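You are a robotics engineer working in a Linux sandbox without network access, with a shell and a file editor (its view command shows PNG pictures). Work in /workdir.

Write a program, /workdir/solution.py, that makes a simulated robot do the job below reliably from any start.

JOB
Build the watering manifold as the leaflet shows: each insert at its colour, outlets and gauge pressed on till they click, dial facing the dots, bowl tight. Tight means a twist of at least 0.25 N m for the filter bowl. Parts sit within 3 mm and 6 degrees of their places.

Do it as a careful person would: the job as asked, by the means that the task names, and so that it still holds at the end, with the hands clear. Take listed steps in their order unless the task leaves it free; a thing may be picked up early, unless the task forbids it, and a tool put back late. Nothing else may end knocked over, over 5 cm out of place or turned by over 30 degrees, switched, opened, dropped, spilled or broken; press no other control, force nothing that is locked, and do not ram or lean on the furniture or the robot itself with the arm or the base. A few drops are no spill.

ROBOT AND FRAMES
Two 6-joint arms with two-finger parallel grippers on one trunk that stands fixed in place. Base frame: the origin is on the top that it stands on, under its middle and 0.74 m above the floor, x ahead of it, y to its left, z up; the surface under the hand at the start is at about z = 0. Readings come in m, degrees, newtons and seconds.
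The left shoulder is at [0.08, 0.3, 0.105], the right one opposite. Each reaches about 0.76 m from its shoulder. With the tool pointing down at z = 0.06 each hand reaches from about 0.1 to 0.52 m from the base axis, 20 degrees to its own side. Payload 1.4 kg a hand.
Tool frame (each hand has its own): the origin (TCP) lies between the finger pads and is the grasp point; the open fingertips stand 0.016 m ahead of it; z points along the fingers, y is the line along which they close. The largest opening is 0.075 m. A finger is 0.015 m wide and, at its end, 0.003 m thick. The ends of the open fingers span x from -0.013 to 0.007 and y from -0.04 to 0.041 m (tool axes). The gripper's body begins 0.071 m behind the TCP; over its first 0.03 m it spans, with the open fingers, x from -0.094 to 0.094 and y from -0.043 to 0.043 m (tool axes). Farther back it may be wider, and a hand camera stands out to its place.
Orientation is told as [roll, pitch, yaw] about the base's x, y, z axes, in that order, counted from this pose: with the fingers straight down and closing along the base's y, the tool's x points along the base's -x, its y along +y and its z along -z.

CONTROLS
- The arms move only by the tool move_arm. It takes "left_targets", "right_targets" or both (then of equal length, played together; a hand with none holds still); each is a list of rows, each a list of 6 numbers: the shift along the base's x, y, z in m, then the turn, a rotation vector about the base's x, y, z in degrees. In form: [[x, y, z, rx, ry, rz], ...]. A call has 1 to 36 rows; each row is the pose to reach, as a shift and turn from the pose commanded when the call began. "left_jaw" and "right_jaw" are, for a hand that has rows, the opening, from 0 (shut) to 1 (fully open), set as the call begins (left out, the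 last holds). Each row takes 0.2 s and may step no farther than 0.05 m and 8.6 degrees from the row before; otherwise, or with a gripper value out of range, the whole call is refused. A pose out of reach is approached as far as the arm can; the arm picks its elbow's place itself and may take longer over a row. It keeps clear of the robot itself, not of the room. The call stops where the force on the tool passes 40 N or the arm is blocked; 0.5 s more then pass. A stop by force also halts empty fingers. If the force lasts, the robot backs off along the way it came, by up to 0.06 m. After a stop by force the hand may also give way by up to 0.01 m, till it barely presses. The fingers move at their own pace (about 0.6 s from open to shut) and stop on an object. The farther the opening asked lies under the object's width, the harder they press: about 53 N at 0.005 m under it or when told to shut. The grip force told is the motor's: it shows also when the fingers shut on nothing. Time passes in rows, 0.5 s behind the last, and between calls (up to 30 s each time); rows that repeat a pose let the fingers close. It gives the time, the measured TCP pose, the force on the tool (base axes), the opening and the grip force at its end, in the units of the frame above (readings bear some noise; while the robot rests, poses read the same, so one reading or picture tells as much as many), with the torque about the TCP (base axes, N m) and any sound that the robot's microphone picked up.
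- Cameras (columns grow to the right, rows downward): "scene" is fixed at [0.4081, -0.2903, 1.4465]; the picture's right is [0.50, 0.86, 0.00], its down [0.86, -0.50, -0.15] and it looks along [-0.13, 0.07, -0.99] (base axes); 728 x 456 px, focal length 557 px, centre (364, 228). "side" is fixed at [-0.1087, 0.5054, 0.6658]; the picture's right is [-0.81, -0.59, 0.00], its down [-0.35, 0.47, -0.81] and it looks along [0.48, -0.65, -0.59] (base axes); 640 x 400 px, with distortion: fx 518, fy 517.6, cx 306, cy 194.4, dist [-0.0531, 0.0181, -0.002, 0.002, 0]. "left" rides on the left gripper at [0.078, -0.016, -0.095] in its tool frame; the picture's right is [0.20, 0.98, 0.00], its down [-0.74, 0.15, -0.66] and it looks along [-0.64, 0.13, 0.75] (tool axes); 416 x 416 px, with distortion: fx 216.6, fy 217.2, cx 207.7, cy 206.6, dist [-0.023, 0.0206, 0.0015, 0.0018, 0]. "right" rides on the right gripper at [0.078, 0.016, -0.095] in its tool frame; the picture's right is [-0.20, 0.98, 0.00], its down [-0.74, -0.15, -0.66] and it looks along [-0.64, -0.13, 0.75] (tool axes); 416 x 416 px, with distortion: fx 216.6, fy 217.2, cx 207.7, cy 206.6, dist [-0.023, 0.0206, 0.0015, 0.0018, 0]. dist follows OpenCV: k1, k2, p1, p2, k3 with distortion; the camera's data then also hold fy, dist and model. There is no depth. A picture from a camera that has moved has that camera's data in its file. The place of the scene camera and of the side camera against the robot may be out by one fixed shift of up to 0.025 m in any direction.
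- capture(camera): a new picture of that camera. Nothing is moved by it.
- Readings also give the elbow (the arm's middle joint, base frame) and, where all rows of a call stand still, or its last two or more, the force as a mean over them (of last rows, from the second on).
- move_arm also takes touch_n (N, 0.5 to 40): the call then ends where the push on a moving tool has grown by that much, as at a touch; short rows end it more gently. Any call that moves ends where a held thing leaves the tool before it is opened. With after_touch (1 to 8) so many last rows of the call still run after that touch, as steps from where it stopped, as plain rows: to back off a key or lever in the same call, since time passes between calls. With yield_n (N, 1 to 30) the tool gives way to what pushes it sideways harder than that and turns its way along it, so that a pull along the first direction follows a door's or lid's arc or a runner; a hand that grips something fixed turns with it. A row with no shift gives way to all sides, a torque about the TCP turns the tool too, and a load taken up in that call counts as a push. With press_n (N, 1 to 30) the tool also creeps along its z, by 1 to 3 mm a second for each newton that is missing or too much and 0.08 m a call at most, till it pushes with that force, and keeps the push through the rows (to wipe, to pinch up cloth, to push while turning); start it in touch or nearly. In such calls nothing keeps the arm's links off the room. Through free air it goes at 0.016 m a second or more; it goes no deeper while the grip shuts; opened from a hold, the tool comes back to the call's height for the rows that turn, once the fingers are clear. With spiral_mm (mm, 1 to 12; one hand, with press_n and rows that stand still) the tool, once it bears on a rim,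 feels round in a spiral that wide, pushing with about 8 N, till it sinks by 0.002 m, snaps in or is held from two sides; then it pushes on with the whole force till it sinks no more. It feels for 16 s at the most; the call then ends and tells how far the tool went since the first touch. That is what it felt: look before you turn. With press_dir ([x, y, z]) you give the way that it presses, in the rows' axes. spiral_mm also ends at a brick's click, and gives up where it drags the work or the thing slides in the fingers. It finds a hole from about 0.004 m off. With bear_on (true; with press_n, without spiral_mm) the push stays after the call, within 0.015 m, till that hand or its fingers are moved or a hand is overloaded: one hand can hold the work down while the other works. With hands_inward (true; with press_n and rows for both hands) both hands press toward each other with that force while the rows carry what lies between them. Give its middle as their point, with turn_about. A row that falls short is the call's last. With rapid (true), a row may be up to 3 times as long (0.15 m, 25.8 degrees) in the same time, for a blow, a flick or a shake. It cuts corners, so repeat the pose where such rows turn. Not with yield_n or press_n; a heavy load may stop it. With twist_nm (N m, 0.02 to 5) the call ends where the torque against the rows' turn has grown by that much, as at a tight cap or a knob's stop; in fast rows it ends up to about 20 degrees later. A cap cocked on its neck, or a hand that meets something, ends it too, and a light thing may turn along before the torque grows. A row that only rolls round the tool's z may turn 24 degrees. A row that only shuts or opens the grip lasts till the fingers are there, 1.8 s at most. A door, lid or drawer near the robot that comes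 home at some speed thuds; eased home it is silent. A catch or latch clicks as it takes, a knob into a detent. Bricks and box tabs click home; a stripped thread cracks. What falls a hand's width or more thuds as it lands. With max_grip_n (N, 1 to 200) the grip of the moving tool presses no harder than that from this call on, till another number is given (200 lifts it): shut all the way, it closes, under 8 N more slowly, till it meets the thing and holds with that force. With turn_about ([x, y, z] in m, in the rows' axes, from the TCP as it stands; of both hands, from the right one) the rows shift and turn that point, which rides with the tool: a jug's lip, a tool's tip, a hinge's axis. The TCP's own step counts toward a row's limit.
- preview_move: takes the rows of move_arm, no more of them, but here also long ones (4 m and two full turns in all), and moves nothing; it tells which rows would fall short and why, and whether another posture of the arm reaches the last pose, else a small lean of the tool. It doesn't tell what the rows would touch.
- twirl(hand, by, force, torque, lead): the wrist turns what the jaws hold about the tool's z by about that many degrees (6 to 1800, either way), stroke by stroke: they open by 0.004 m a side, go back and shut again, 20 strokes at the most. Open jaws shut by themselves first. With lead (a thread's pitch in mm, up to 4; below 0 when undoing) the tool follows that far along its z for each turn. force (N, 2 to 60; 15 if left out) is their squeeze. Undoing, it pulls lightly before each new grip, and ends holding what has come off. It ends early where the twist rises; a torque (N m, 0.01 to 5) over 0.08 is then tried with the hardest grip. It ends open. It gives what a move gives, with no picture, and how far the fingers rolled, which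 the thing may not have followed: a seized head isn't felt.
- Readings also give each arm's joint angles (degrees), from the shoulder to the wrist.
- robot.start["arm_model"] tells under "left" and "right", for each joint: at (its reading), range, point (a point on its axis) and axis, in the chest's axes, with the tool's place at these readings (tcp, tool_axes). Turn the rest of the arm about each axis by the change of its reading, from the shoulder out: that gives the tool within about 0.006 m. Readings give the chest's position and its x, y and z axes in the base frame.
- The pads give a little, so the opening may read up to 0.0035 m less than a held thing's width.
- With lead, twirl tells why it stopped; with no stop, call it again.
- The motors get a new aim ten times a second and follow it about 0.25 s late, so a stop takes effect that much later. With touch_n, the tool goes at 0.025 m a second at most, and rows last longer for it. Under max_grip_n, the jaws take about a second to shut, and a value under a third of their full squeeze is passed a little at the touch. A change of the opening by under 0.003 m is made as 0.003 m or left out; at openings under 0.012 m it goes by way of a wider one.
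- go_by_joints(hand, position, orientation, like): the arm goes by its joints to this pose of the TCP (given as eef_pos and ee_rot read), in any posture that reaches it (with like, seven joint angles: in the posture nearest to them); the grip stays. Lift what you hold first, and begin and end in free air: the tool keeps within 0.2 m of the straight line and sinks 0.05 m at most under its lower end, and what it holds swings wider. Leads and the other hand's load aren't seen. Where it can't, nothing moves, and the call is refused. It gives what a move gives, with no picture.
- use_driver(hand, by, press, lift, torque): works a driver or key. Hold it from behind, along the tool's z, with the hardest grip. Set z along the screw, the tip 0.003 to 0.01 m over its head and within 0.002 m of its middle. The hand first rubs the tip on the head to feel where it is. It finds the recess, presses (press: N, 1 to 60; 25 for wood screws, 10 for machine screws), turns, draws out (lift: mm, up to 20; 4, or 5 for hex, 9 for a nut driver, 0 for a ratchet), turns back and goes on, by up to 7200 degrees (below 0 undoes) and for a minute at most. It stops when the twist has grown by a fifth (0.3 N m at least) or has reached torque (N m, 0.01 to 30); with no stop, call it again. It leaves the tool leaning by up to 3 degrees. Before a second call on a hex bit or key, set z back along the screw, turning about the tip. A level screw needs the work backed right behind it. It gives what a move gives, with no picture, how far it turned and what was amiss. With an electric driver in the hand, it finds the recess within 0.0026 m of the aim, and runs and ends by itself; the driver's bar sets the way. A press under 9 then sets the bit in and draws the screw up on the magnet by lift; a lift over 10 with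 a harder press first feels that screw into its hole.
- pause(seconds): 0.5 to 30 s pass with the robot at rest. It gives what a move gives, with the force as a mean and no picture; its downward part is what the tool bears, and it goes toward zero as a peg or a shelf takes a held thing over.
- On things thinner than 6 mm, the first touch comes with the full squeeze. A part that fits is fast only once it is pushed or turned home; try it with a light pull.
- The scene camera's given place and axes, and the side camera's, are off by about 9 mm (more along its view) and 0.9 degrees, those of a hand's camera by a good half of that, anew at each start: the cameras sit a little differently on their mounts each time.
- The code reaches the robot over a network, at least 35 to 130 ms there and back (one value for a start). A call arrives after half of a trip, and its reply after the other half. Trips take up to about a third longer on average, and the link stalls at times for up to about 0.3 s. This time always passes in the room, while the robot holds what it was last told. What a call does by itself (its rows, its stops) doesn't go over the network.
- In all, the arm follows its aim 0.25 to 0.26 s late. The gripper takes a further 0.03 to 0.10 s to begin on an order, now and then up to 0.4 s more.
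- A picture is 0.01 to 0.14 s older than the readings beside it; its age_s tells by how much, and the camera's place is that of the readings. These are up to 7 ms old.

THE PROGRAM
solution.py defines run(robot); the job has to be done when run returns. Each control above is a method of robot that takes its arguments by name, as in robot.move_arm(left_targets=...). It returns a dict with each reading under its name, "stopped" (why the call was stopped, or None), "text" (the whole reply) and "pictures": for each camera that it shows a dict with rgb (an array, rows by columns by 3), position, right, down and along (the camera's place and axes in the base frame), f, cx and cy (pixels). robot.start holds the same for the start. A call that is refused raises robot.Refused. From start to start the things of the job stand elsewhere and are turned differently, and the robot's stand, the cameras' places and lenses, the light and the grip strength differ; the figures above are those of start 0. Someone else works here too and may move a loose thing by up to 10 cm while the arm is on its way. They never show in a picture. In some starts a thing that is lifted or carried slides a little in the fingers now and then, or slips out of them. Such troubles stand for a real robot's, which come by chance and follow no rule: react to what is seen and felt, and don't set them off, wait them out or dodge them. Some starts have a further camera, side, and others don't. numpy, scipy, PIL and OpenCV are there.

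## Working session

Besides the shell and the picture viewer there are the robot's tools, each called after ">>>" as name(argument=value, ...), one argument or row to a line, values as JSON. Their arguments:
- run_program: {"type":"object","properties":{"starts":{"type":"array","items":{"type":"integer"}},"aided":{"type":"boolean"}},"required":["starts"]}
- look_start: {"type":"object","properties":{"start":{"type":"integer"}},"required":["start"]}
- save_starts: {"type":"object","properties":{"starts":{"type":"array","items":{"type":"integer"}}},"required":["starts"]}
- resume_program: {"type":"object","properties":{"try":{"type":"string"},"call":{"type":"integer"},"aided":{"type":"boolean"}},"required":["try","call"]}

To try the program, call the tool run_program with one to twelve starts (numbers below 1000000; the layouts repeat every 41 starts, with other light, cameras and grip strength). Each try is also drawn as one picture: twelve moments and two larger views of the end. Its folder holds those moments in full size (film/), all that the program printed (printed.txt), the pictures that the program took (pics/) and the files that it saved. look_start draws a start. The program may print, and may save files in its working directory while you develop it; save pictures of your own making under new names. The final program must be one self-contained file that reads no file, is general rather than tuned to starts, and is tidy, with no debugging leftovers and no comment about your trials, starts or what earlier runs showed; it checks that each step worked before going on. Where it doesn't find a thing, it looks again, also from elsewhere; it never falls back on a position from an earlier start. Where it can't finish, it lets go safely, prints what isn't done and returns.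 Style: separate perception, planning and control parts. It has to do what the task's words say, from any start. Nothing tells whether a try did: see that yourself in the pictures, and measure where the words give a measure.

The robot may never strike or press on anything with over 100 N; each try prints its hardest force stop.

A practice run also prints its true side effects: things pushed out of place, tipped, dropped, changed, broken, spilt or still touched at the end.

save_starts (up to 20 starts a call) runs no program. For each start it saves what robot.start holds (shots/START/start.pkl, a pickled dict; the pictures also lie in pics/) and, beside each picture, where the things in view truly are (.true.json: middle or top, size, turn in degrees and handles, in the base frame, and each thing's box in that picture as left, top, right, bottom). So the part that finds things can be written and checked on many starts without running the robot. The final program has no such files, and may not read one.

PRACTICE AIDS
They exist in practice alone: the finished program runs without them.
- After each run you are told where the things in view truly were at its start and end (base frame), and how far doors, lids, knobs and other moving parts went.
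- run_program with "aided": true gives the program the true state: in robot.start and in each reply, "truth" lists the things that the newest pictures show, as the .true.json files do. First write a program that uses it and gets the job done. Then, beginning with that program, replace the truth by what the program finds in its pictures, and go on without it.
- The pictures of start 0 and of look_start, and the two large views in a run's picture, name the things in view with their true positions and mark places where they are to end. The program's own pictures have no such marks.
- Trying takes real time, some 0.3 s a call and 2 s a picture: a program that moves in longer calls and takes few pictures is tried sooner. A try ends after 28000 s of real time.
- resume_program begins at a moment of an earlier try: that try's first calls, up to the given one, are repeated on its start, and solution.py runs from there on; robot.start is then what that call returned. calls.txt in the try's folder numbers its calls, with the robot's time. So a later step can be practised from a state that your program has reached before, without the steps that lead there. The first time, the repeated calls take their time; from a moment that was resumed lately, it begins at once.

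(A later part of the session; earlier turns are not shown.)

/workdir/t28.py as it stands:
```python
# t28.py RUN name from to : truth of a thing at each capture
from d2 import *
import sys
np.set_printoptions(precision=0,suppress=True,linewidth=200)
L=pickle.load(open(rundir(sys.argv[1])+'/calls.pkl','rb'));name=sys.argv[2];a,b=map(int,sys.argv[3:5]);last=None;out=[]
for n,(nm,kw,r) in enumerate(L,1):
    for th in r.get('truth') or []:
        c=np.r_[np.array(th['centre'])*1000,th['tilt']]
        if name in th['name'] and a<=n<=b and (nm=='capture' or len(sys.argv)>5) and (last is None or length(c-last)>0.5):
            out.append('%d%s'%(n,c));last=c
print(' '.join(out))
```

```bash
cd /workdir && sed -n 420,800p src/c_perception.py
```

```text
def hide_gripper(view, tool, opening):
    for sign in (-1, 1):
        hide_finger(view, tool, sign, opening, 2)
    view.hide(place(tool, corners((-94, -65, -110), (8, 65, -56))), 4)


def view_of_load(view, tool, opening):
    """The view with no more of the gripper hidden than the finger that stands in front of a thin part."""
    view, aside = view.unmasked(), place(inverse(tool), view.eye)[1]
    if opening / 2 < abs(aside):
        hide_finger(view, tool, np.sign(aside), opening, 0)
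    return view


def finger_marks(opening):
    """Edge points of both fingers in the tool frame, with tangent and outward direction."""
    marks = []
    for sign in (-1, 1):
        z = FINGER_Z[1:-1]
        outer = np.c_[FINGER_FRONT + 0 * z, FINGER_THICK[1:-1], z]
        inner = np.c_[FINGER_BACK[1:7], pad_recess(z[:6]), z[:6]]
        tip = [(FINGER_FRONT, 0.6, FINGER_TIP), (FINGER_FRONT, 1.6, FINGER_TIP)]
        for line, outward, spacing in ((outer, (0, 1, 0), 2), (inner, (0, -1, 0), 3), (tip, (0, 0, 1), 0.25)):
            points, tangents = along((np.array(line) + (0, opening / 2, 0)) * (1, sign, 1), spacing)
            marks.append(np.c_[points, tangents, np.tile(np.multiply(outward, (1, sign, 1)), (len(points), 1))])
    return np.split(np.vstack(marks), 3, axis=1)


def find_camera_mount(pictures, nominal, opening):
    """The camera's pose in the tool frame, from pictures of the open fingers; None if unclear."""
    view = View({**pictures[0], "rgb": np.mean([p["rgb"] for p in pictures], axis=0)}, nominal)
    points, tangents, outward = finger_marks(opening)
    brightness = cv2.GaussianBlur(np.log(view.rgb.mean(2) + 20), (0, 0), 1)
    random, best = np.random.default_rng(0), np.zeros(3)
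    for scatter in (6, 3, 1.5, 0.7):
        shifts = best + (random.normal(size=(600, 3)) * scatter * (0.7, 0.7, 1.4)) @ nominal[:3, :3].T
        shifts[0] = best
        pixels = view.project(points + shifts[:, None])
        aside = 2 * unit(view.project(points + 0.1 * outward + shifts[:, None]) - pixels)
        steps = np.clip(sample(brightness, pixels + aside) - sample(brightness, pixels - aside), -0.2, 0.4)
        best = shifts[steps.sum(1).argmax()]

    def edges(seen, tool, reach):
        return marked_edges(seen, place(tool, points), tangents, outward, np.ones_like(points), reach)

    fit = fit_pose(view, edges, shift(*best), spread((3.5, 3.5, 6), 0.35, nominal), nominal[:3, 3],
                   (4, 3, 2, 2), np.eye(4))
    return inverse(fit.pose) @ nominal if fit.support > 0.7 * len(points) else None


def find_board(view):
    """The board's pose from an overview, in which it may stand anywhere on the bench."""
    about = BOARD.middle * (1, 1, 0)
    poses = [flat(330, -200, yaw) @ shift(*-about) for yaw in range(0, 360, 6)]
    pose = match(view, BOARD, poses, 360, 7)[0][1]
    pose = match(view, BOARD, [nudged(pose, (0, 0, 0, 0, 0, yaw), place(pose, about)) for yaw in range(-4, 5)], 12, 2.5)
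    return fit_pose(view, board_edges, pose[0][1], spread((30, 30, 20), (0.7, 0.7, 10)), about, (3, 2, 1.5, 1.5))


def sight_board(view, board, mounted, pivot, doubt):
    """The board as a hand camera shows it, if it is within doubt mm of its expected pose; else None."""
    local = place(inverse(board), pivot)
    prior = spread(doubt, doubt / 6 + 0.5)
    starts = [board]
    if doubt > 8:
        poses = [nudged(board, (0, 0, z, 0, 0, yaw), pivot) for z in (-10, 0, 10) for yaw in range(-10, 11, 2)]
        starts += [pose for _, pose in match(view, BOARD, poses, doubt, 3)[:4]]
    reaches = (9, 7, 5, 4, 3, 2, 2) if doubt > 8 else (5, 3, 2, 2)
    edges = functools.partial(board_edges, mounted=mounted)
    fit = max((fit_pose(view, edges, start, prior, local, reaches) for start in starts),
              key=lambda candidate: candidate.support)
    return fit if fit.support > (60 if doubt > 8 else 25) and fit.share > 0.55 else None


def sight_uprights(view, board):
    """The board as the gauge's port and the mounted bowl show it, which they do from the side too; else None."""
    shape = Shape().drum("brass", 10.8, BODY_TOP, 56.65, 0.5, x=GAUGE_X)
    shape.pieces += [replace(piece, points=piece.points + (HEAD_X, 0, BOWL_HOME), level=piece.level + BOWL_HOME)
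                     for piece in SHAPES["bowl"].pieces]
    fit = fit_pose(view, lambda seen, now, reach: shape_edges(seen, shape, now, reach), board,
                   spread(2.5, 0.5), (GAUGE_X, 0, GAUGE_PORT_TOP), (4, 3, 2, 2), swell=0.4)
    return fit if fit.support > 100 and fit.share > 0.6 else None


class Calibration:
    """How an arm truly stands for given readings, learnt from sightings of the board.

    The unknowns are the joints' offsets, their sag under the arm's weight, the pose of the
    arm's foot, and the camera's pose on its mount.
    """
    GUESS = np.r_[np.zeros(6), 0.2, 1.0, 0.4, 0, 0, 0, 0, -0.6, 0, np.zeros(6)]
    DOUBT = np.r_[3, 3, 3, 4, 4, 4, 0.2, 0.4, 0.3, 10, 10, 1.5, 0.25, 0.35, 0.001, 3.5, 3.5, 6, 0.35, 0.35, 0.35]

    def __init__(self, side, mount):
        self.side, self.base_mount = side, mount
        self.doubt, self.sightings = self.DOUBT.copy(), []
        self.take(self.GUESS)

    def take(self, values):
        self.values = values
        self.foot = nudged(np.eye(4), values[9:15], ARM_BASE[self.side])
        self.mount = nudged(self.base_mount, values[15:])

    def set_mount(self, mount):
        self.base_mount = self.mount = mount
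        self.doubt[15:] = 0.8, 0.8, 0.8, 0.3, 0.3, 0.3

    def error(self, joints):
        upper, hand, bend = joints[..., 1] * RAD, joints[..., 1:4].sum(-1) * RAD, joints[..., 4] * RAD
        load = np.stack([np.sin(upper), np.sin(hand) * np.cos(bend), np.sin(bend) * np.cos(hand)], -1)
        return self.values[:6] + load * self.values[6:9] @ np.eye(6)[[1, 3, 4]]

    def tool(self, read):
        return self.foot @ forward(self.side, read + self.error(read))

    def readings_for(self, tool):
        """The joint readings at which the tool has this pose."""
        joints = solve_joints(self.side, inverse(self.foot) @ tool)
        return joints - self.error(joints - self.error(joints))

    def add(self, read, view, fit, pivot):
        noise = np.linalg.inv(fit.information + spread(30, 10)) + np.linalg.inv(spread(0.45, 0.25))
        weight = np.linalg.cholesky(np.linalg.inv(noise)).T
        self.sightings.append((read, inverse(view.pose) @ fit.pose, pivot, weight))

    def solve(self, board, leading):
        """Fits the unknowns. The leading arm's swing defines the world, so it places the board too."""
        doubt = np.r_[self.doubt, (60, 60, 10) if leading else (1e-3,) * 3]
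        if leading:
            doubt[[0, 9, 10]] = 1e-3

        def moved(scaled):
            step = scaled * doubt
            self.take(self.GUESS + step[:-3])
            return board @ flat(*step[-3:])

        def misfit(scaled):
            now = moved(scaled)
            errors = [weight @ gap(now, self.tool(read) @ self.mount @ seen, pivot)
                      for read, seen, pivot, weight in self.sightings]
            return np.concatenate([scaled] + [error / (1 + error @ error / 30) ** 0.25 for error in errors])

        return moved(least_squares(misfit, np.r_[self.values - self.GUESS, 0, 0, 0] / doubt, xtol=1e-4, ftol=1e-4).x)


def hide_arm(view, side, joints, margin):
    """Hides the grey pixels on an arm's foot, links and hand; margin is in mm."""
    links = link_poses(side, joints)
    foot = ARM_BASE[side] * (1, 1, 0)
    bends = [foot, links[1][:3, 3], links[2][:3, 3], place(links[2], (-60, 0, 60)), links[3][:3, 3], links[4][:3, 3],
             place(links[3], (-70, 0, 74))]
    ball = np.vstack([place(turn(axis, 90), circle(48 + margin, count=8)) for axis in range(3)])
    blocks = [np.vstack([a + ball, b + ball]) for a, b in zip(bends, bends[1:])]
    for pose, low, high in ((shift(*foot), (-38, -102, 0), (38, 102, 20)), (links[-1], (-95, -60, -166), (8, 60, -45)),
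                            (links[-1], (-20, -45, -45), (8, 45, 16)), (links[-1], (0, -36, -135), (103, 36, -80))):
        blocks.append(place(pose, corners(np.subtract(low, margin), np.add(high, margin))))
    hide_grey(view, blocks)


def hide_grey(view, blocks):
    covered = np.zeros(view.open.shape, np.uint8)
    for points in blocks:
        if view.in_front(points).all():
            fill_hull(covered, view.project(points), 1)
    grey = np.max([view.evidence(material) for material in ("dark", "white", "steel", "glass")], axis=0) > -0.5
    view.open[(covered > 0) & (cv2.dilate(grey.astype(np.uint8), np.ones((3, 3), np.uint8)) > 0)] = 0
    view.fresh *= view.open


def hide_robot(view, postures, margin):
    for side, joints in postures.items():
        hide_arm(view, side, joints, margin)
    ring = circle(55 + margin, count=12)
    hide_grey(view, [np.vstack([low + ring, high + ring]) for low, high in zip(MAST, MAST[1:])])


def within_work_area(board, points):
    """How far each point lies inside the work area."""
    local = place(inverse(board), points)[:, :2]
    return np.c_[local - WORK_AREA[0], WORK_AREA[1] - local, points[:, 0] - BENCH_EDGE].min(1)


def hide_surroundings(view, board):
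    """Leaves out what lies beyond the work area."""
    rows, columns = np.nonzero(view.fresh)
    view.fresh[rows, columns] = within_work_area(board, view.on_plane(np.c_[columns, rows], 20)) > 0


# ----- Finding the things on the bench. -----

def find_large(view, kind, board):
    """The leaflet behind the board, or the tool case or the hose beside it; None if it isn't seen."""
    shape = SHAPES[kind]
    ahead, reach, yaws, least = {"leaflet": (220, 280, range(-30, 31, 10), 30000), "hose": (0, 620, [0], 8000),
                                 "case": (0, 720, range(0, 180, 10), 20000)}[kind]
    _, pose = match(view, shape, [board @ flat(0, ahead, yaw) for yaw in yaws], reach, 10)[0]
    score, pose = match(view, shape, [pose @ turn(2, yaw) for yaw in range(-6, 7, 2)], 30, 4)[0]
    if score < least:
        return None
    return Thing(kind, fit_shape(view, shape, pose, spread((10, 10, 0.1), (0.01, 0.01, 3))).pose)


def outline(view, points, margin):
    """A mask of a convex thing and of what lies within margin mm around it."""
    pad = circle(1.5 + margin * view.focal[0] / length(points.mean(0) - view.eye), count=8)[:, :2]
    covered = np.zeros(view.open.shape, np.uint8)
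    fill_hull(covered, (view.project(points)[:, None] + pad).reshape(-1, 2), 1)
    return covered > 0


def grown(mask):
    return cv2.dilate(mask.astype(np.uint8), np.ones((2, 2))) > 0


def explain_leaflet(view, leaflet, margin):
    """Hides the printed sheet and its foot, but for its lowest strip, in front of which a part may show."""
    sheet, half = leaflet.pose @ turn(0, LEAFLET_SLOPE), LEAFLET_HALF + margin
    view.hide(place(sheet, corners((-half, 45, 0), (half, LEAFLET_TALL + margin, 0))))
    view.hide(place(leaflet.pose, corners((-half, 60, 0), (half, 200, 0))))
    printed = (view.evidence("white") > view.evidence("steel") + 1) | (view.evidence("wood") > -0.3)
    view.fresh[outline(view, leaflet.points, margin) & grown(printed)] = 0


def explain(view, thing, margin):
    """Marks the pixels on and around a known thing that have its colours."""
    if thing.kind == "leaflet" and view.in_front(thing.points).any():
        explain_leaflet(view, thing, margin)
    elif view.in_front(thing.middle)[0]:
        for piece in visible_pieces(thing.shape, thing.pose, view.eye):
            if piece.material in MATERIALS:
                names = LOOKALIKES.get(piece.material, [piece.material])
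                alike = np.max([view.evidence(name) for name in names], axis=0) > -0.3
                view.fresh[outline(view, place(thing.pose, piece.points), margin) & grown(alike)] = 0


LOOKALIKES = {"glass": ("glass", "white", "steel"), "steel": ("steel", "white", "glass", "dark"),
              "white": ("white", "steel"), "brass": ("brass", "yellow", "orange"), "paint": ("paint", "green"),
              "dark": ("dark", "steel"), "orange": ("orange", "red", "brass"), "red": ("red", "orange")}

# For each kind: the materials that give it away, the size of their patch, and the agreement that it needs.
TELLTALES = {
    "strip": (("wood",), 70, 1.0), "holder": (("wood",), 45, 1.0), "rest": (("wood",), 36, 1.0),
    "bowl": (("blue",), 50, 1.5), "ring": (("red",), 70, 1.2), "screen": (("orange",), 24, 0.8),
    "gauge": (("steel", "white", "brass"), 36, 0.6), "outlet": (("glass", "dark"), 28, 0.5),
    **{colour: ((colour,), 14, 1.0) for colour in COLOURS},
}


def blobs(view, kind, area, count):
    """The likeliest points, just over the bench, for a thing of this kind."""
    materials, size, _ = TELLTALES[kind]
    (x0, y0), (x1, y1) = area
    grid = np.dstack(np.meshgrid(np.arange(x0, x1, size / 6), np.arange(y0, y1, size / 6), 18))
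    evidence = np.max([view.evidence(material) for material in materials], axis=0)
    strength = sample(np.maximum(evidence, -0.5) * view.fresh, view.project(grid), 0)
    strength = strength * ((grid - view.eye) @ view.pose[:3, 2] > 40)
    strength = cv2.GaussianBlur(strength, (0, 0), 1.8) - cv2.GaussianBlur(np.maximum(strength, 0), (0, 0), 6)
    peaks = (strength >= cv2.dilate(strength, np.ones((9, 9), np.uint8))) & (strength > 0.15)
    return grid[peaks][np.argsort(-strength[peaks])[:count]]


@functools.lru_cache(maxsize=None)
def stances(kind):
    """The ways in which a thing rests on a level top, each with how likely it is."""
    if kind not in PARTS or kind == "ring":
        return [(turn(2, yaw), 1) for yaw in range(0, {"strip": 180, "holder": 90}.get(kind, 1), 6)]
    yaws, tall = range(0, 360, 20), 2 * SHAPES[kind].middle[2]
    ways = [(turn(2, yaw), 1) for yaw in (yaws if kind == "gauge" else [0])]
    ways += [(lying(kind, 0, 0, yaw, 0, flip), 0.8 if kind in COLOURS else 1)
             for yaw in yaws for flip in range(1 + (kind == "gauge"))]
    if kind in (*COLOURS, "bowl"):
        ways.append((shift(z=tall) @ turn(0, 180), 0.5))
    if kind in COLOURS:
        ways += [(shift(z=3) @ turn(2, yaw) @ turn(1, 40), 0.6) for yaw in range(0, 360, 30)]
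    if kind == "gauge":
        ways += [(shift(z=4.3) @ turn(2, yaw) @ turn(1, 67), 0.9) for yaw in yaws]
    return ways


def tops_under(point, things, margin):
    """The heights of the flat wooden tops that lie under a point, and of the bench if it shows there."""
    tops, bare = [], True
    for thing in things:
        if thing.kind in ("board", "strip", "holder"):
            solid = thing.solids[0]
            outside = (np.abs(place(inverse(solid.pose), point)) - solid.half)[:2].max()
            tops += [2 * solid.half[2]] * int(outside < margin)
            bare &= outside > -margin
    return tops + [0.0] * int(bare)


def sockets(kind, things):
    """The points at which a part's foot stands in the thing that is made for it."""
    points = []
    for thing in things:
        if thing.kind == "strip" and kind in COLOURS:
            points += [place(thing.pose, (x, 0, STRIP_FLOOR)) for x in range(-96, 97, 3)]
        if thing.kind == "holder" and kind == "gauge":
            points.append(place(thing.pose, (0, 0, HOLDER_FLOOR)))
    return points


def rests_on_wood(view, point):
    """Whether the ring's wooden rest shows in the middle of a ring near the point."""
    return sample(view.evidence("wood"), view.project(point + np.vstack([circle(4), circle(9)]))).mean() > 0


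@dataclass
class Sighting:
    thing: Thing
    score: float


def sight_thing(view, kind, point, things):
    """Readings of a thing of this kind that shows near the point: one for each stance, the best first."""
    size = length(np.ptp(SHAPES[kind].points, axis=0))
    pixel = length(view.eye - point) / view.focal[0]
    cell, reach = max(size / 36, 0.7 * pixel), 6 + size / (3 if kind == "strip" else 4)
    levels = [(z, False) for z in tops_under(point, things, 30)] if kind in PARTS else [(0.0, False)]
    if kind == "ring" and rests_on_wood(view, point):
        levels = [(RING_REST, False)]
    holes = [hole for hole in sockets(kind, things) if length((hole - point)[:2]) < 45]
    levels += [(hole[2], True) for hole in holes[:1]]
    best = {}
    for z, sunk in levels:
        shape = Thing(kind, np.eye(4), sunk).shape
        ways = [(shift(z=z) @ pose, likely) for pose, likely in stances(kind) if not sunk or lean(pose) < 1]
        middles = [place(pose, shape.middle) for pose, _ in ways]
        poses = [shift(*view.on_plane(view.project([point]), middle[2])[0] - middle) @ pose
                 for middle, (pose, _) in zip(middles, ways)]
        for (score, pose), (_, likely) in zip(match(view, shape, poses, reach, cell, False), ways):
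            thing, stance = Thing(kind, pose, sunk), (z, sunk, round(lean(pose)))
            if sunk:
                fits = min(length(hole - pose[:3, 3]) for hole in holes) < 3 + 1.5 * pixel
            else:
                fits = kind not in PARTS or z in (RING_REST, *tops_under(thing.middle, things, pixel))
            score *= (likely * (1.1 if sunk or z == RING_REST else 0.85 if z else 1)) ** min(pixel / 2, 1)
            if fits and score > (best[stance].score if stance in best else 0):
                best[stance] = Sighting(thing, score)
    sightings = sorted(best.values(), key=lambda seen: -seen.score)
    sightings = [seen for seen in sightings[:4 if pixel < SHARP else 1] if seen.score > 0.5 * sightings[0].score]
    for thing in (seen.thing for seen in sightings if len(stances(kind)) > 1):
        turned = [nudged(thing.pose, (0, 0, 0, 0, 0, yaw), thing.middle) for yaw in (0, -3, 3, -6, 6, -9, 9)]
        thing.pose = match(view, thing.shape, turned, 2 * cell, cell)[0][1]
    return sightings


def sight_again(view, thing):
    """A reading of a thing in about the pose that it was known to have."""
    score, pose = match(view, thing.shape, [thing.pose], 8, 1)[0]
    return Sighting(Thing(thing.kind, pose, thing.sunk), score)


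def is_there(view, thing):
    quality, share = agreement(view, thing.shape, thing.pose)
    return share > 0.5 and quality > TELLTALES[thing.kind][2]


def rules_out(thing, other):
    """Whether a part takes up the room of a part of another kind that was less surely seen."""
    if thing.kind == other.kind or not {thing.kind, other.kind} <= PARTS.keys() - {"ring"} or other.mounted:
        return False
    gaps = (Room(first.solids).gaps(second.middle[None]).min() for first, second in ((thing, other), (other, thing)))
    return thing.share > np.clip(other.share, 0.7, 0.8) and min(gaps) < 0


def best_reading(view, things, known, close):
    """The likeliest of several readings of one thing, or None. In a close picture it is the edges that choose."""
    rivals = [Thing(thing.kind, thing.pose, thing.sunk, grain=length(thing.middle - view.eye) / view.focal[0])
              for thing in things if is_there(view, thing) and stands_out(view, thing.shape, thing.pose)]
    rivals = [thing for thing in rivals if not close or thing.grain < SHARP and refine(view, thing, known)]
    for thing in rivals:
        thing.rivals = rivals
    return max(rivals, key=lambda thing: thing.share + 0.05 * (thing is rivals[0]) - oddness(thing), default=None)


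def find_things(view, wanted, known, area, close):
    """Finds up to so many things of each wanted kind, the plainest first, and marks them in the view.

    A thing that a close picture bears out only weakly comes last, and counts only where one was expected.
    """
```

```bash
cd /workdir && for c in blue yellow red green; do ./py t28.py 041:440 "$c" 0 2000; done; ./py t23.py 041 insert | cut -c1-200 | head -80; cat t23.py | head -40
```

```text
1[ 357. -528.    9.   90.] 56[ 357. -529.   29.   90.] 59[ 109. -737.   34.   91.] 70[ 104. -738.    8.   90.] 78[ 102. -739.   31.   89.] 81[ 291. -275.   79.    0.] 90[ 291. -274.   72.    1.] 103[ 292. -275.   61.    1.] 129[ 292. -275.   58.    1.]
1[ 441. -331.   14.    0.] 152[ 443. -332.   36.    1.] 155[ 293. -324.   77.    2.] 158[ 289. -325.   77.    1.] 162[ 290. -325.   73.    1.] 173[ 292. -325.   58.    1.]
1[ 345. -554.   14.    0.] 197[ 344. -555.   34.    1.] 200[ 290. -377.   77.    2.] 203[ 290. -374.   78.    2.] 208[ 290. -374.   74.    2.] 220[ 292. -375.   58.    1.]
1[ 343. -435.   14.    0.] 350[ 344. -436.   36.    0.] 354[ 292. -474.   74.    1.] 358[ 289. -472.   76.    1.] 362[ 291. -474.   73.    1.] 372[ 292. -475.   58.    1.]
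432 69 ((r -23 0)) al[-0.4 -0.2 ld(44 0.846) low[-0.3 1. 8.6] fast[0.1 0.7 -0.5]
432 113 ((r 1 0)) al[-0.5 -0.2 ld(38 0.884) low[-0.4 -0.9 10. ] fast[-0.3 -0.8 0.1]
432 160 ((r 0 0)) al[-0.4 0.3 ld(38 0.844) low[-0.8 0. 7.7] fast[-0.4 -0.4 0.2]
432 214 ((r 0 0)) al[-0.7 0.9 ld(36 0.783) low[-0.3 0.2 7.8] fast[-0.2 -0.3 -0.3]
432 266 ((r -11 0)) al[0.4 -0. ld(46 0.92) low[-0.4 0.3 9.2] fast[0.1 0.1 -0.5]
433 67 ((r -11 0)) al[-0.2 0.1 ld(43 0.811) low[-0.4 -0.1 8.1] fast[0.3 -0.3 0.2]
433 131 ((r 47 0)) al[0. -0.2 ld(32 0.865) low[1.7 1.1 9.1] fast[0.1 -0.5 -0.1] fast[0.2 -0.2 0.1]
433 198 ((r 0 0)) al[0.3 0.5 ld(45 0.957) low[-0.4 -0.5 10.1] fast[-0.2 -0.9 0.8]
433 246 ((r -12 0)) al[0.2 -0.1 ld(38 0.745) low[0. 1.1 8.6] fast[0.1 0. -0.5]
433 290 ((r 1 0)) al[-0. 0.2 ld(44 0.917) low[0. -0.5 8. ] fast[-0.1 -0.2 0.6]
434 78 ((r 54 0)) al[0.1 0.3 ld(27 0.711) low[1. 1.4 10.9] fast[-0.1 -0.8 2.6] fast[-0. 0.1 -0.2]
434 147 ((r 1 0)) al[0.2 -0.3 ld(40 0.93) low[-0.2 -0.5 8.4] fast[0.2 -1.3 0.8]
434 191 ((r -11 0)) al[0.1 0.1 ld(40 0.816) low[0.8 0.4 9.4] fast[0. -0.7 -0.3]
434 243 ((r -23 0)) al[-0.3 0.4 ld(50 0.893) low[-0.2 1. 7.6] fast[-0.5 0.3 -0.6]
434 292 ((r -12 0)) al[0.4 -0.4 ld(41 0.788) low[0.1 1.1 9.1] fast[0.1 -0.4 -0.1]
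435 70 ((r 0 0)) al[0. -0.3 ld(43 0.915) low[-0. -0.8 9.5] fast[0.2 -0.6 0.5]
435 117 ((r -11 0)) al[-0.3 -0.3 ld(47 0.94) low[0.6 0.8 7.7] fast[0. 0.4 -0.8]
435 169 ((r -23 0)) al[-0.2 0.1 ld(47 0.887) low[-0.3 2.1 6.9] fast[-0. 1.1 -1. ]
435 212 ((r 0 0)) al[-0.4 0.5 ld(40 0.889) low[-0.2 -0.5 7.2] fast[-0.5 -0.6 0.3]
435 256 ((r 0 0)) al[0.1 0.1 ld(41 0.911) low[-0.4 0.3 9.5] fast[-0.7 -0.2 0.2]
436 81 ((r -23 0)) al[0. -0.1 ld(44 0.786) low[-0.7 0.6 7.6] fast[-0. -0.3 0. ]
436 129 ((r -11 0)) al[-0.2 0.3 ld(44 0.917) low[-0.6 0.7 10.1] fast[0. -0.8 0.2]
436 173 ((r 46 0)) al[-0.3 0.4 ld(25 0.694) low[3.1 1.2 10.9] fast[-0.3 -0.6 2.6] fast[-0.2 0.2 -0.2]
436 245 ((r 0 0)) al[-0.1 0.1 ld(31 0.721) low[-0.6 -0.5 10.6] fast[-0.5 -1.2 1. ]
436 294 ((r -23 0)) al[0.4 0.1 ld(53 0.964) low[0.6 1.2 8.9] fast[-0.2 0.4 -0.5]
437 81 ((r -23 0)) al[-0.1 0.3 ld(48 0.873) low[-0.5 1.4 7.3] fast[-0.4 0.7 -0.7]
437 128 ((r 1 0)) al[-0.4 0.4 ld(41 0.872) low[-0.4 -0.1 7.4] fast[-0.1 -0.8 0.2]
437 175 ((r -11 0)) al[0.2 -0.3 ld(44 0.898) low[-0.1 1.3 7. ] fast[-0.4 0.3 -0.4]
437 217 ((r 1 0)) al[-0.1 0.3 ld(40 0.833) low[-0.8 -0.3 10.1] fast[-0.5 -0.7 0.5]
437 261 ((r -12 0)) al[0.4 0.1 ld(38 0.717) low[-0.4 0.6 8.9] fast[0.3 0.9 -1. ]
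438 67 ((r -11 0)) al[-0. -0.3 ld(45 0.938) low[-0.4 1.2 7.5] fast[0.1 0.3 -0.7]
438 112 ((r -11 0)) al[-0.5 0.2 ld(46 0.92) low[-0.3 0.4 7.7] fast[0.3 0.3 -0.5]
438 155 ((r 0 0)) al[-0. -0.3 ld(42 0.933) low[-0.2 0.1 9.5] fast[-0.2 -0.5 0.1]
438 207 ((r -12 0)) al[-0.1 0.5 ld(40 0.784) low[-0.8 0.6 7.1] fast[-0.2 0.1 -0.2]
438 250 ((r -11 0)) al[0.1 0.2 ld(44 0.863) low[0.3 0.6 7.5] fast[-0.3 -0. -0.1]
439 63 ((r 0 0)) al[-0.3 -0.2 ld(43 0.935) low[-0.3 0.6 10.3] fast[-0. -0.1 0.9]
439 110 ((r -12 0)) al[-0.1 -0.4 ld(45 0.918) low[-0.5 0.6 7.5] fast[0.2 -0.4 -0. ]
439 157 ((r -23 0)) al[0.3 -0. ld(49 0.875) low[-0.8 1.5 7. ] fast[0.1 0.4 -0.6]
439 203 ((r -24 0)) al[0.2 -0.3 ld(52 0.945) low[0.4 1.4 7.2] fast[-0.1 0.1 -0.4]
439 270 ((r 45 0)) al[0.1 -0.4 ld(25 0.735) low[-1.2 2.8 8.9] fast[0.5 0.5 0.1] fast[1.2 0.9 -0.5]
440 94 ((r 45 0)) al[-0.4 0.2 ld(24 0.686) low[2.4 1.2 9. ] fast[-0.4 -0.5 2.6] fast[-0.5 0.2 -0.2]
440 165 ((r 1 0)) al[-0.3 -0. ld(40 0.851) low[0.2 -0.5 8.1] fast[0.2 -0. -0.1]
440 212 ((r 1 0)) al[0.1 0.2 ld(43 0.935) low[-0. 0.3 6.5] fast[-0.1 0.1 -0.5]
440 262 ((r -12 0)) al[-0.2 0.6 ld(49 0.925) low[-0.4 -1.4 10.2] fast[2.7 2.9 4. ] MISS
440 289 ((r -29 0)) al[0. 0.4 ld(49 0.86) low[3.6 2.8 6.3] fast[4.2 2.9 0.4] fast[-0.1 0.5 2. ]
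440 364 ((r 1 0)) al[0.5 0. ld(39 0.848) low[-0.5 0.1 10.2] fast[-0.3 0. 0.7]
441 72 ((r -11 0)) al[-0.5 -0.1 ld(46 0.836) low[-0.2 0.2 7.6] fast[0.1 -0.1 -0.1]
441 116 ((r -11 0)) al[-0.2 0.2 ld(45 0.9) low[-0.2 0.1 8.9] fast[0.1 -0. -0.4]
441 169 ((r -11 0)) al[0.8 -0. ld(48 0.857) low[-0. 1. 7.5] fast[0.1 -0. -0.2]
441 212 ((r 0 0)) al[0. -0.6 ld(39 0.765) low[0.4 -0.6 9.4] fast[0.1 0. 0.7]
441 253 ((r 1 0)) al[-0.5 -0.2 ld(45 0.938) low[-0.2 -0.9 10.1] fast[0.1 -0.2 1.1]
442 79 ((r -23 0)) al[0.2 0.2 ld(51 0.927) low[-1. 1.9 7.1] fast[-0.7 1.2 -0.8]
442 131 ((r -22 0)) al[0.4 -0.1 ld(47 0.839) low[-0.7 1.1 8.5] fast[0. 1. -0.8]
442 177 ((r -11 0)) al[-0.2 -0.2 ld(43 0.843) low[-0.4 1.7 8.5] fast[-0.2 0.6 -0.3]
442 223 ((r 0 0)) al[-0.4 0.1 ld(33 0.688) low[-0.2 -0.6 10.3] fast[1.1 2.4 1.8]
442 274 ((r -23 0)) al[-0.2 -0. ld(46 0.852) low[0.9 1.7 7.2] fast[0.5 1.5 -1.3]
443 68 ((r 0 0)) al[0.3 0.3 ld(42 0.894) low[-0.4 0.4 10.2] fast[0.3 -0.3 0.5]
443 116 ((r -11 0)) al[-0.1 -0.3 ld(46 0.902) low[-0.2 0.9 9. ] fast[0.5 -0.5 -0.1]
443 173 ((r -11 0)) al[-0.6 -0.3 ld(46 0.902) low[-0.2 -0.4 9.5] fast[0.1 -0.5 0.1]
443 218 ((r 0 0)) al[-0.5 -0.4 ld(42 0.857) low[-0.2 -0.7 10.3] fast[-0. -0.7 1. ]
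443 263 ((r -12 0)) al[0.4 0.1 ld(40 0.769) low[-0.3 0.5 9.2] fast[-0.1 -0.3 -0.4]
import re,glob,sys
run=sys.argv[1];want=sys.argv[2]
for f in sorted(glob.glob('runs/%03d_*/out.txt'%int(run))):
    seat=None;row=None
    for l in open(f,errors='ignore'):
        l=re.sub(' +',' ',l.strip()).replace('[ ','[')
        w=l.split(' ')
        if len(w)<2: continue
        if w[1]=='=====': seat=' '.join(w[2:])
        if seat and want in seat:
            if w[1]=='deliver': ch=l[l.index('(('):]
            if w[1]=='load': load=' '.join(w[-3:-1])
            if w[1]=='aligned': al=l[l.index('['):l.index(']')].split()[:2]
            if w[1]=='lowered':
                if row: print(row)
                row='%s %s %s al%s ld(%s) low%s'%(f.split('start')[1].split('/')[0],w[0].split('/')[0],ch,' '.join(al),load,l[l.index('['):l.index(']')+1])
            if w[1]=='fastened' and row: row+=' fast'+l[l.index('['):]
            if w[1]=='SETBACK' and row: row+=' MISS'
            if 'snap' in l and row: row+=' snap'
    if row: print(row)
```

```bash
cd /workdir && sed -n 800,1100p src/c_perception.py
```

```text
    """
    found, weak, missing = [], [], dict(wanted)
    recalled = [sight_again(view, thing) for thing in known if close and thing.kind in wanted and not thing.mounted
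                and thing.grain < SHARP and view.sees(thing.middle)[0]]

    def accept(thing):
        found.append(thing)
        missing[thing.kind] -= 1
        explain(view, thing, 1.5)

    for _ in range(2):
        groups = [sight_thing(view, kind, point, known)
                  for kind, count in missing.items() if count > 0 for point in blobs(view, kind, area, count + 2)]
        groups = sorted(filter(None, groups), key=lambda group: -group[0].score) + [[seen] for seen in recalled]
        for first, *others in ([seen.thing for seen in group] for group in groups):
            others += [seen.thing for seen in recalled if seen.thing.kind == first.kind and seen.thing is not first
                       and length(view.project(seen.thing.middle) - view.project(first.middle)) < 15]
            thing = best_reading(view, [first, *others], known, close) if missing[first.kind] > 0 else None
            if thing is not None and close and thing.share < 0.6:
                weak.append(thing)
            elif thing is not None:
                accept(thing)
        if not found:
            break
    for thing in sorted(weak, key=lambda thing: -thing.share):
        expected = any(old.kind == thing.kind and length(old.middle - thing.middle) < 30 for old in known)
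        if expected and missing[thing.kind] > 0 and is_there(view, thing):
            accept(thing)
    return found


SHARP = 1.6     # mm to a pixel
RESTING, PROPPED = spread((6, 6, 0.3), (0.2, 0.2, 8)), spread((6, 6, 0.5), 12)


def is_propped(thing):
    """Whether it neither stands nor lies flat."""
    heights = np.abs(thing.pose[2, 1:3] if thing.kind == "gauge" else thing.pose[2, 2:3])
    return bool(((heights > 0.09) & (heights < 0.995)).any())


def oddness(thing):
    """A cost for resting in a way that is rare: leaning, upside down, or on top of something."""
    if thing.kind not in PARTS:
        return 0.0
    is_insert = thing.kind in COLOURS
    return 0.1 * is_propped(thing) + is_insert * (0.2 * (lean(thing.pose) > 135) + 0.1 * (thing.middle[2] > 24))


def ribs_uppermost(view, pose):
    """A bowl's pose, turned end for end if its ribs show at the end that was taken for its smooth mouth."""
    angles = (heading(place(inverse(pose), view.eye)) + np.linspace(-55, 55, 45)) * RAD
    ribbing = []
    for heights in (np.arange(9.0, 17), np.arange(61.0, 69)):
        points = np.dstack(np.broadcast_arrays(25 * np.cos(angles), 25 * np.sin(angles), heights[:, None]))
        pixels = view.project(place(pose, points))
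        shown = sample(view.open, pixels, 0).min(0) > 0.99
        bends = np.abs(np.diff(np.log(sample(view.rgb, pixels).mean((0, 2)) + 10), 2))
        ribbing.append(np.r_[bends[shown[2:] & shown[:-2]], 0].mean())
    trace("   ribs", ribbing[0], ribbing[1])  #DBG
    return pose if ribbing[1] > ribbing[0] else pose @ shift(z=77) @ turn(0, 180)


def facing(view, pose):
    """How squarely the camera looks at a gauge's dial (1) or at its back (-1)."""
    return -unit(place(inverse(pose), view.eye) - (0, 0, 45))[1]


def dial_as_seen(view, pose):
    """A gauge's pose, turned about if the face that shows is printed but was taken for the back, or the reverse."""
    side = np.sign(facing(view, pose))
    across, up = np.meshgrid(*[np.arange(-20, 20.1, 0.8)] * 2)
    pixels = view.project(place(pose, np.dstack(np.broadcast_arrays(across, -10 * side, 45 + up))))
    brightness = cv2.GaussianBlur(np.log(sample(view.rgb, pixels).mean(2) + 10), (0, 0), 1)
    inner = (np.hypot(across, up) < 13) & (sample(view.open, pixels, 0) > 0.99)
    printing = np.r_[np.abs(brightness - cv2.GaussianBlur(brightness, (0, 0), 2))[inner], 0].mean()
    trace("   dial", facing(view, pose), printing)  #DBG
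    return pose if (printing > 0.015) == (side > 0) else pose @ turn(2, 180)


def fit_propped(view, shape, pose, floor):
    """Fits a thing that may be tipped in any way, with its lowest point at the floor's height."""
    sight = place(pose, shape.middle) - view.eye
    for reach in (5, 4, 3, 2, 2, 2):
        rise = floor - place(pose, shape.points)[:, 2].min()
        fit = fit_shape(view, shape, shift(*sight * rise / sight[2]) @ pose, PROPPED, reaches=(reach,))
        pose = fit.pose
    return fit


def fit_resting(view, shape, pose, props):
    """Fits a thing as it rests by itself or, if that is plainly better, as it leans on one of the props."""
    level = fit_shape(view, shape, pose, RESTING, reaches=(4, 3, 2, 2))
    if not 0.25 < level.share < 0.8 or props.gaps(place(level.pose, shape.points)).min() > 5:
        return level
    floor, middle = place(pose, shape.points)[:, 2].min(), place(level.pose, shape.middle)
    tips = [np.zeros(3), *(20 * sign * np.cross(UP, level.pose[:3, 2]) for sign in (1, -1) if level.share < 0.62)]
    propped = max((fit_propped(view, shape, nudged(level.pose, np.r_[0, 0, 0, tip], middle), floor) for tip in tips),
                  key=lambda fit: fit.share)
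    return propped if propped.share > level.share + 0.12 and propped.share > 0.55 else level


def refine(view, thing, known):
    """Fits a thing to the edges of a close picture. False if they don't bear it out."""
    fit = fit_shape(view, thing.shape, thing.pose, RESTING, reaches=(4, 3, 2))
    if thing.kind == "bowl":
        fit.pose = ribs_uppermost(view, fit.pose)
    if thing.kind == "gauge" and abs(facing(view, fit.pose)) > 0.4:
        fit.pose = dial_as_seen(view, fit.pose)
    if thing.kind in PARTS:
        props = Room([solid for other in known if length(other.middle - thing.middle) > 15 or other.kind != thing.kind
                      for solid in other.solids])
        fit = fit_resting(view, thing.shape, fit.pose, props)
    trace("   refine", thing.kind, thing.middle, "lean", lean(thing.pose).round(), lean(fit.pose).round(), thing.sunk, fit.support, fit.share)  #DBG
    thing.pose, thing.share = fit.pose, fit.share
    return fit.share > 0.4 and fit.support > 12


def refit(view, shape, pose, prior, starts, poor=0.7, good=0.0):
    """Fits a thing that is expected at the pose. If the fit's share is poor, it tries the steps from there.

    Even then the thing stays where it was expected in all that the picture doesn't tell.
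    """
    fit = fit_shape(view, shape, pose, prior, reaches=(5, 3, 2, 2))
    if fit.share < poor:
        others = [fit_shape(view, shape, nudged(pose, step, place(pose, shape.middle)), prior, reaches=(5, 3, 2))
                  for step in starts]
        other = max(others, key=lambda candidate: candidate.support)
        other = fit_shape(view, shape, other.pose, prior / 9, reaches=(2, 2, 2), expected=pose)
        fit = other if other.support > 1.2 * fit.support + 4 and other.share > good else fit
    return fit


def sight_load(view, shape, tool, hold, in_doubt):
    """Where a part is between the fingers, in which it may have slid or tipped."""
    steps = itertools.product((-5, 0, 5), (-4, 0, 4, 8), (-14, 0, 14))
    starts = [np.r_[tool[:3, :3] @ (x, 0, z), tool[:3, 1] * tip] for x, z, tip in steps]
    return refit(view, shape, tool @ hold, spread((1.2, 0.4, 1.2), (1, 2, 1), tool), starts, 0.8 if in_doubt else 0.5, 0.55)


def sight_placed(view, part):
    """Where a part is that was last seen resting near its pose."""
    starts = [np.r_[x, y, 0, 0, 0, 0] for x in (-5, 0, 5) for y in (-5, 0, 5)]
    tipping = 3 if is_propped(part) else 0.7
    return refit(view, part.shape, part.pose, spread((3, 3, 1.2), (tipping, tipping, 4)), starts)


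def bears_out(view, part, fit):
    """Whether both the edges and the colours show the part where it was fitted."""
    trace("   agreement", agreement(view, part.shape, fit.pose))  #DBG
    return fit.share > 0.3 and fit.support > 15 and agreement(view, part.shape, fit.pose)[0] > -0.3


def cross_check(view, thing):
    """Gives a thing that one of its readings which a picture from another side bears out best."""
    def merit(reading):
        fit = sight_placed(view, reading)
        apart = length(gap(reading.pose, fit.pose, reading.shape.middle)[:3])
        trace("   cross", reading.middle, lean(reading.pose).round(), reading.sunk, reading.share, fit.share, apart)  #DBG
        return reading.share + fit.share - apart / 12 - oddness(reading)

    best = max(thing.rivals, key=merit)
    thing.pose, thing.sunk = best.pose, best.sunk


def sight_seated(view, kind, home):
    """Where a part is that was put into its seat, in which it may stand too high, or turned."""
    shape = Thing(kind, home, kind in PEGS).shape
    starts = [np.r_[0, 0, z, 0, 0, yaw] for z in (0, -4, 4, 8, 12) for yaw in range(0, 180 if kind == "gauge" else 1, 22)]
    fit = refit(view, shape, home, spread((0.5, 0.5, 6), (2, 2, 30)), starts)
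    if kind == "gauge":
        local = inverse(home) @ fit.pose
        upright = fit_shape(view, shape, home @ flat(0, 0, heading(local[:, 0]), local[2, 3]),
                            spread((0.7, 0.7, 6), (0.4, 0.4, 30)), reaches=(4, 3, 2, 2))
        fit = upright if upright.share > fit.share - 0.12 else fit
        if abs(facing(view, fit.pose)) > 0.4:
            fit.pose = dial_as_seen(view, fit.pose)
    return fit


class World:
    """What is known to be on the bench. A part that is in a hand is not in it."""

    def __init__(self, board):
        self.things = [Thing("board", board)]
        self.overviews = []
        self.phantoms = []          # what an overview seemed to show, but close pictures didn't

    @property
    def board(self):
        return self.things[0].pose

    def loose(self, kind):
        return [thing for thing in self.things if thing.kind == kind and not thing.mounted]

    def mounted(self):
        """The points of each mounted part, in the board's frame."""
        return [place(inverse(self.board), thing.points) for thing in self.things if thing.mounted]

    def solids(self, without=None):
        return [solid for thing in self.things if thing is not without for solid in thing.solids]

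    def unblocked(self, view, part):
        """The view with those parts hidden that stand between the eye and this one."""
        sights = np.linspace(part.points[::8], view.eye, 40).reshape(-1, 3)
        for thing in self.things:
            beside = thing.kind in PARTS and length((thing.middle - part.middle)[:2]) > 20
            if beside and Room(thing.solids).gaps(sights).min() < 0:
                view = view.without(thing.points)
        return view

    def forget(self, thing):
        self.things = [other for other in self.things if other is not thing]

    def forget_bench(self):
        """Forgets the parts that lie on the bench, so that they are found anew."""
        self.things = [thing for thing in self.things if thing.kind not in PARTS or thing.middle[2] > BODY_TOP]
        self.phantoms = []

    def doubt(self, thing):
        """Forgets a thing that close pictures didn't show, and keeps the overview from finding it again."""
        self.forget(thing)
        if thing.grain > SHARP:
            self.phantoms.append(thing)

    def move(self, pose):
        for thing in self.things + self.overviews:
            thing.pose = pose @ thing.pose

    def survey(self, view):
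        """Takes in a picture of the whole bench."""
        explain(view, self.things[0], 1)
        for kind in LARGE:
            thing = find_large(view, kind, self.board)
            if thing is not None:
                self.things = [other for other in self.things if other.kind != kind] + [thing]
                explain(view, thing, 8)
        for thing in self.phantoms:
            explain(view, thing, 3)
        self.observe(view, place(self.board, (50, 50, 0)), 620, close=False)
        for kind in TELLTALES:
            for surplus in self.loose(kind)[:-max(self.missing(kind), 1)]:
                self.forget(surplus)
        self.overviews = [*self.overviews[-3:], view]

    def seen_bare(self, points):
        """Whether the latest overview that shows the bench around each point has nothing unknown there."""
        bare = np.zeros(len(points), bool)
        for view in self.overviews:
            shown, cluttered = (sample(cv2.blur(mask.astype(np.float32), (25, 25)), view.project(points), 0)
                                for mask in (view.open, ~view.bare() * view.fresh))
            bare = (bare | (shown > 0.95)) & (cluttered < 0.05)
        return bare

    def missing(self, kind):
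        """How many things of a kind are loose, here or in a hand."""
        return PARTS.get(kind, 1) - sum(thing.mounted and thing.kind == kind for thing in self.things)

    def observe(self, view, centre, reach, close=True):
        """Takes in what a picture shows within reach of the centre."""
        area, margin = (centre[:2] - reach, centre[:2] + reach), 5 if close else 2
        hide_surroundings(view, self.board)
        for thing in self.things:
            if thing.mounted or thing.kind not in TELLTALES:
                explain(view, thing, margin)
        self.things = [thing for thing in self.things if not self.has_gone(view, thing)]
        for thing in self.things:
            if close and view.sees(thing.points).mean() < 0.5 and length(thing.middle - centre) > 30:
                explain(view, thing, margin)
        for kinds in (("strip", "holder"), (*PARTS, "rest")):
            found = find_things(view, {kind: self.missing(kind) for kind in kinds}, self.things, area, close)
            for thing in found:
                self.merge(thing)
            self.things = [old for old in self.things if not any(rules_out(thing, old) for thing in found)]
            for thing in self.things:
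                if thing.kind in kinds:
                    explain(view, thing, margin)

    def has_gone(self, view, thing):
        """Whether the picture plainly shows that a loose thing is not where it was."""
        if thing.mounted or thing.kind not in TELLTALES or not view.sees(thing.middle)[0]:
            return False
        pixel = length(thing.middle - view.eye) / view.focal[0]
        sight = np.linspace(thing.middle, view.eye, 60)[1:]
        if pixel > 1.5 * thing.grain + 1 or Room(self.solids(thing)).gaps(sight).min() < 5:
            return False
        _, pose = match(view, thing.shape, [thing.pose], 4 + 4 * max(pixel, thing.grain), max(pixel, 1))[0]
        return agreement(view, thing.shape, thing.pose)[1] > 0.7 and not is_there(view, Thing(thing.kind, pose, thing.sunk))

    def merge(self, thing):
        """Adds a sighting, unless a sharper one of the same thing is known."""
        apart = {old: length((old.middle - thing.middle)[:2]) for old in self.loose(thing.kind)}
        if not any(old.grain < 0.6 * thing.grain and way < 5 * thing.grain for old, way in apart.items()):
            same = max(22, np.ptp(thing.shape.points[:, 0]) / 3)
            self.things = [old for old in self.things if apart.get(old, np.inf) > same] + [thing]
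```

```bash
cd /workdir && sed -n 1,24p x0.py | cut -c1-330; ls t*.py | tr '\n' ' '; grep -l "sight_load" t*.py
```

```text
import sys,pickle,os,time,sol,copy
np.set_printoptions(precision=1,suppress=True,linewidth=190)
class Spy:
    def __init__(s,r): s.r=r;s.start=r.start;s.Refused=r.Refused;s.log=[];s.n=0;s.t=0;s.truth=r.start.get('truth')
    def __getattr__(s,name):
        f=getattr(s.r,name)
        def g(**kw):
            out=f(**kw);s.n+=1;s.t=out.get('t',s.t)
            s.log.append((name,kw,{k:v for k,v in out.items() if k not in('pictures',)}))
            if out.get('truth'): s.truth=out['truth']
            ex={k:v for k,v in out.items() if not k.startswith(('stopped in','left_','right_','chest','right joints','left joints')) and k not in('text','truth','pictures','t','taken','stops so far') and v is not None}
            if ex: print('    #',s.n,name,ex)
            return out
        return g
PIC=[0];SPY=[None]
def tidy(a):
    if isinstance(a,(tuple,list)): return '('+' '.join(map(tidy,a))+')'
    return '%.3g'%a if isinstance(a,float) else str(a)
def trace(*a): print('%d/%.0fs'%(SPY[0].n,SPY[0].t),*map(tidy,a))
def shot(v,things,tag):
    PIC[0]+=1;name='p%03d_%s'%(PIC[0],tag)
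    cv2.imwrite(name+'.jpg',overlay(v,[(t.shape,t.pose) for t in things if v.in_front(t.points).all()],1.5 if v.size[0]<500 else 1.3))
    pickle.dump((v.picture,v.pose,things,SPY[0].truth,SPY[0].n),open(name+'.pkl','wb'))
def truth_near(pose):
t1.py t10.py t11.py t12.py t13.py t14.py t15.py t16.py t17.py t18.py t19.py t2.py t20.py t21.py t22.py t23.py t24.py t25.py t26.py t27.py t28.py t29.py t3.py t30.py t31.py t32.py t33.py t34.py t35.py t36.py t37.py t4.py t5.py t6.py t7.py t8.py t9.py tab.py train.py t21.py
```

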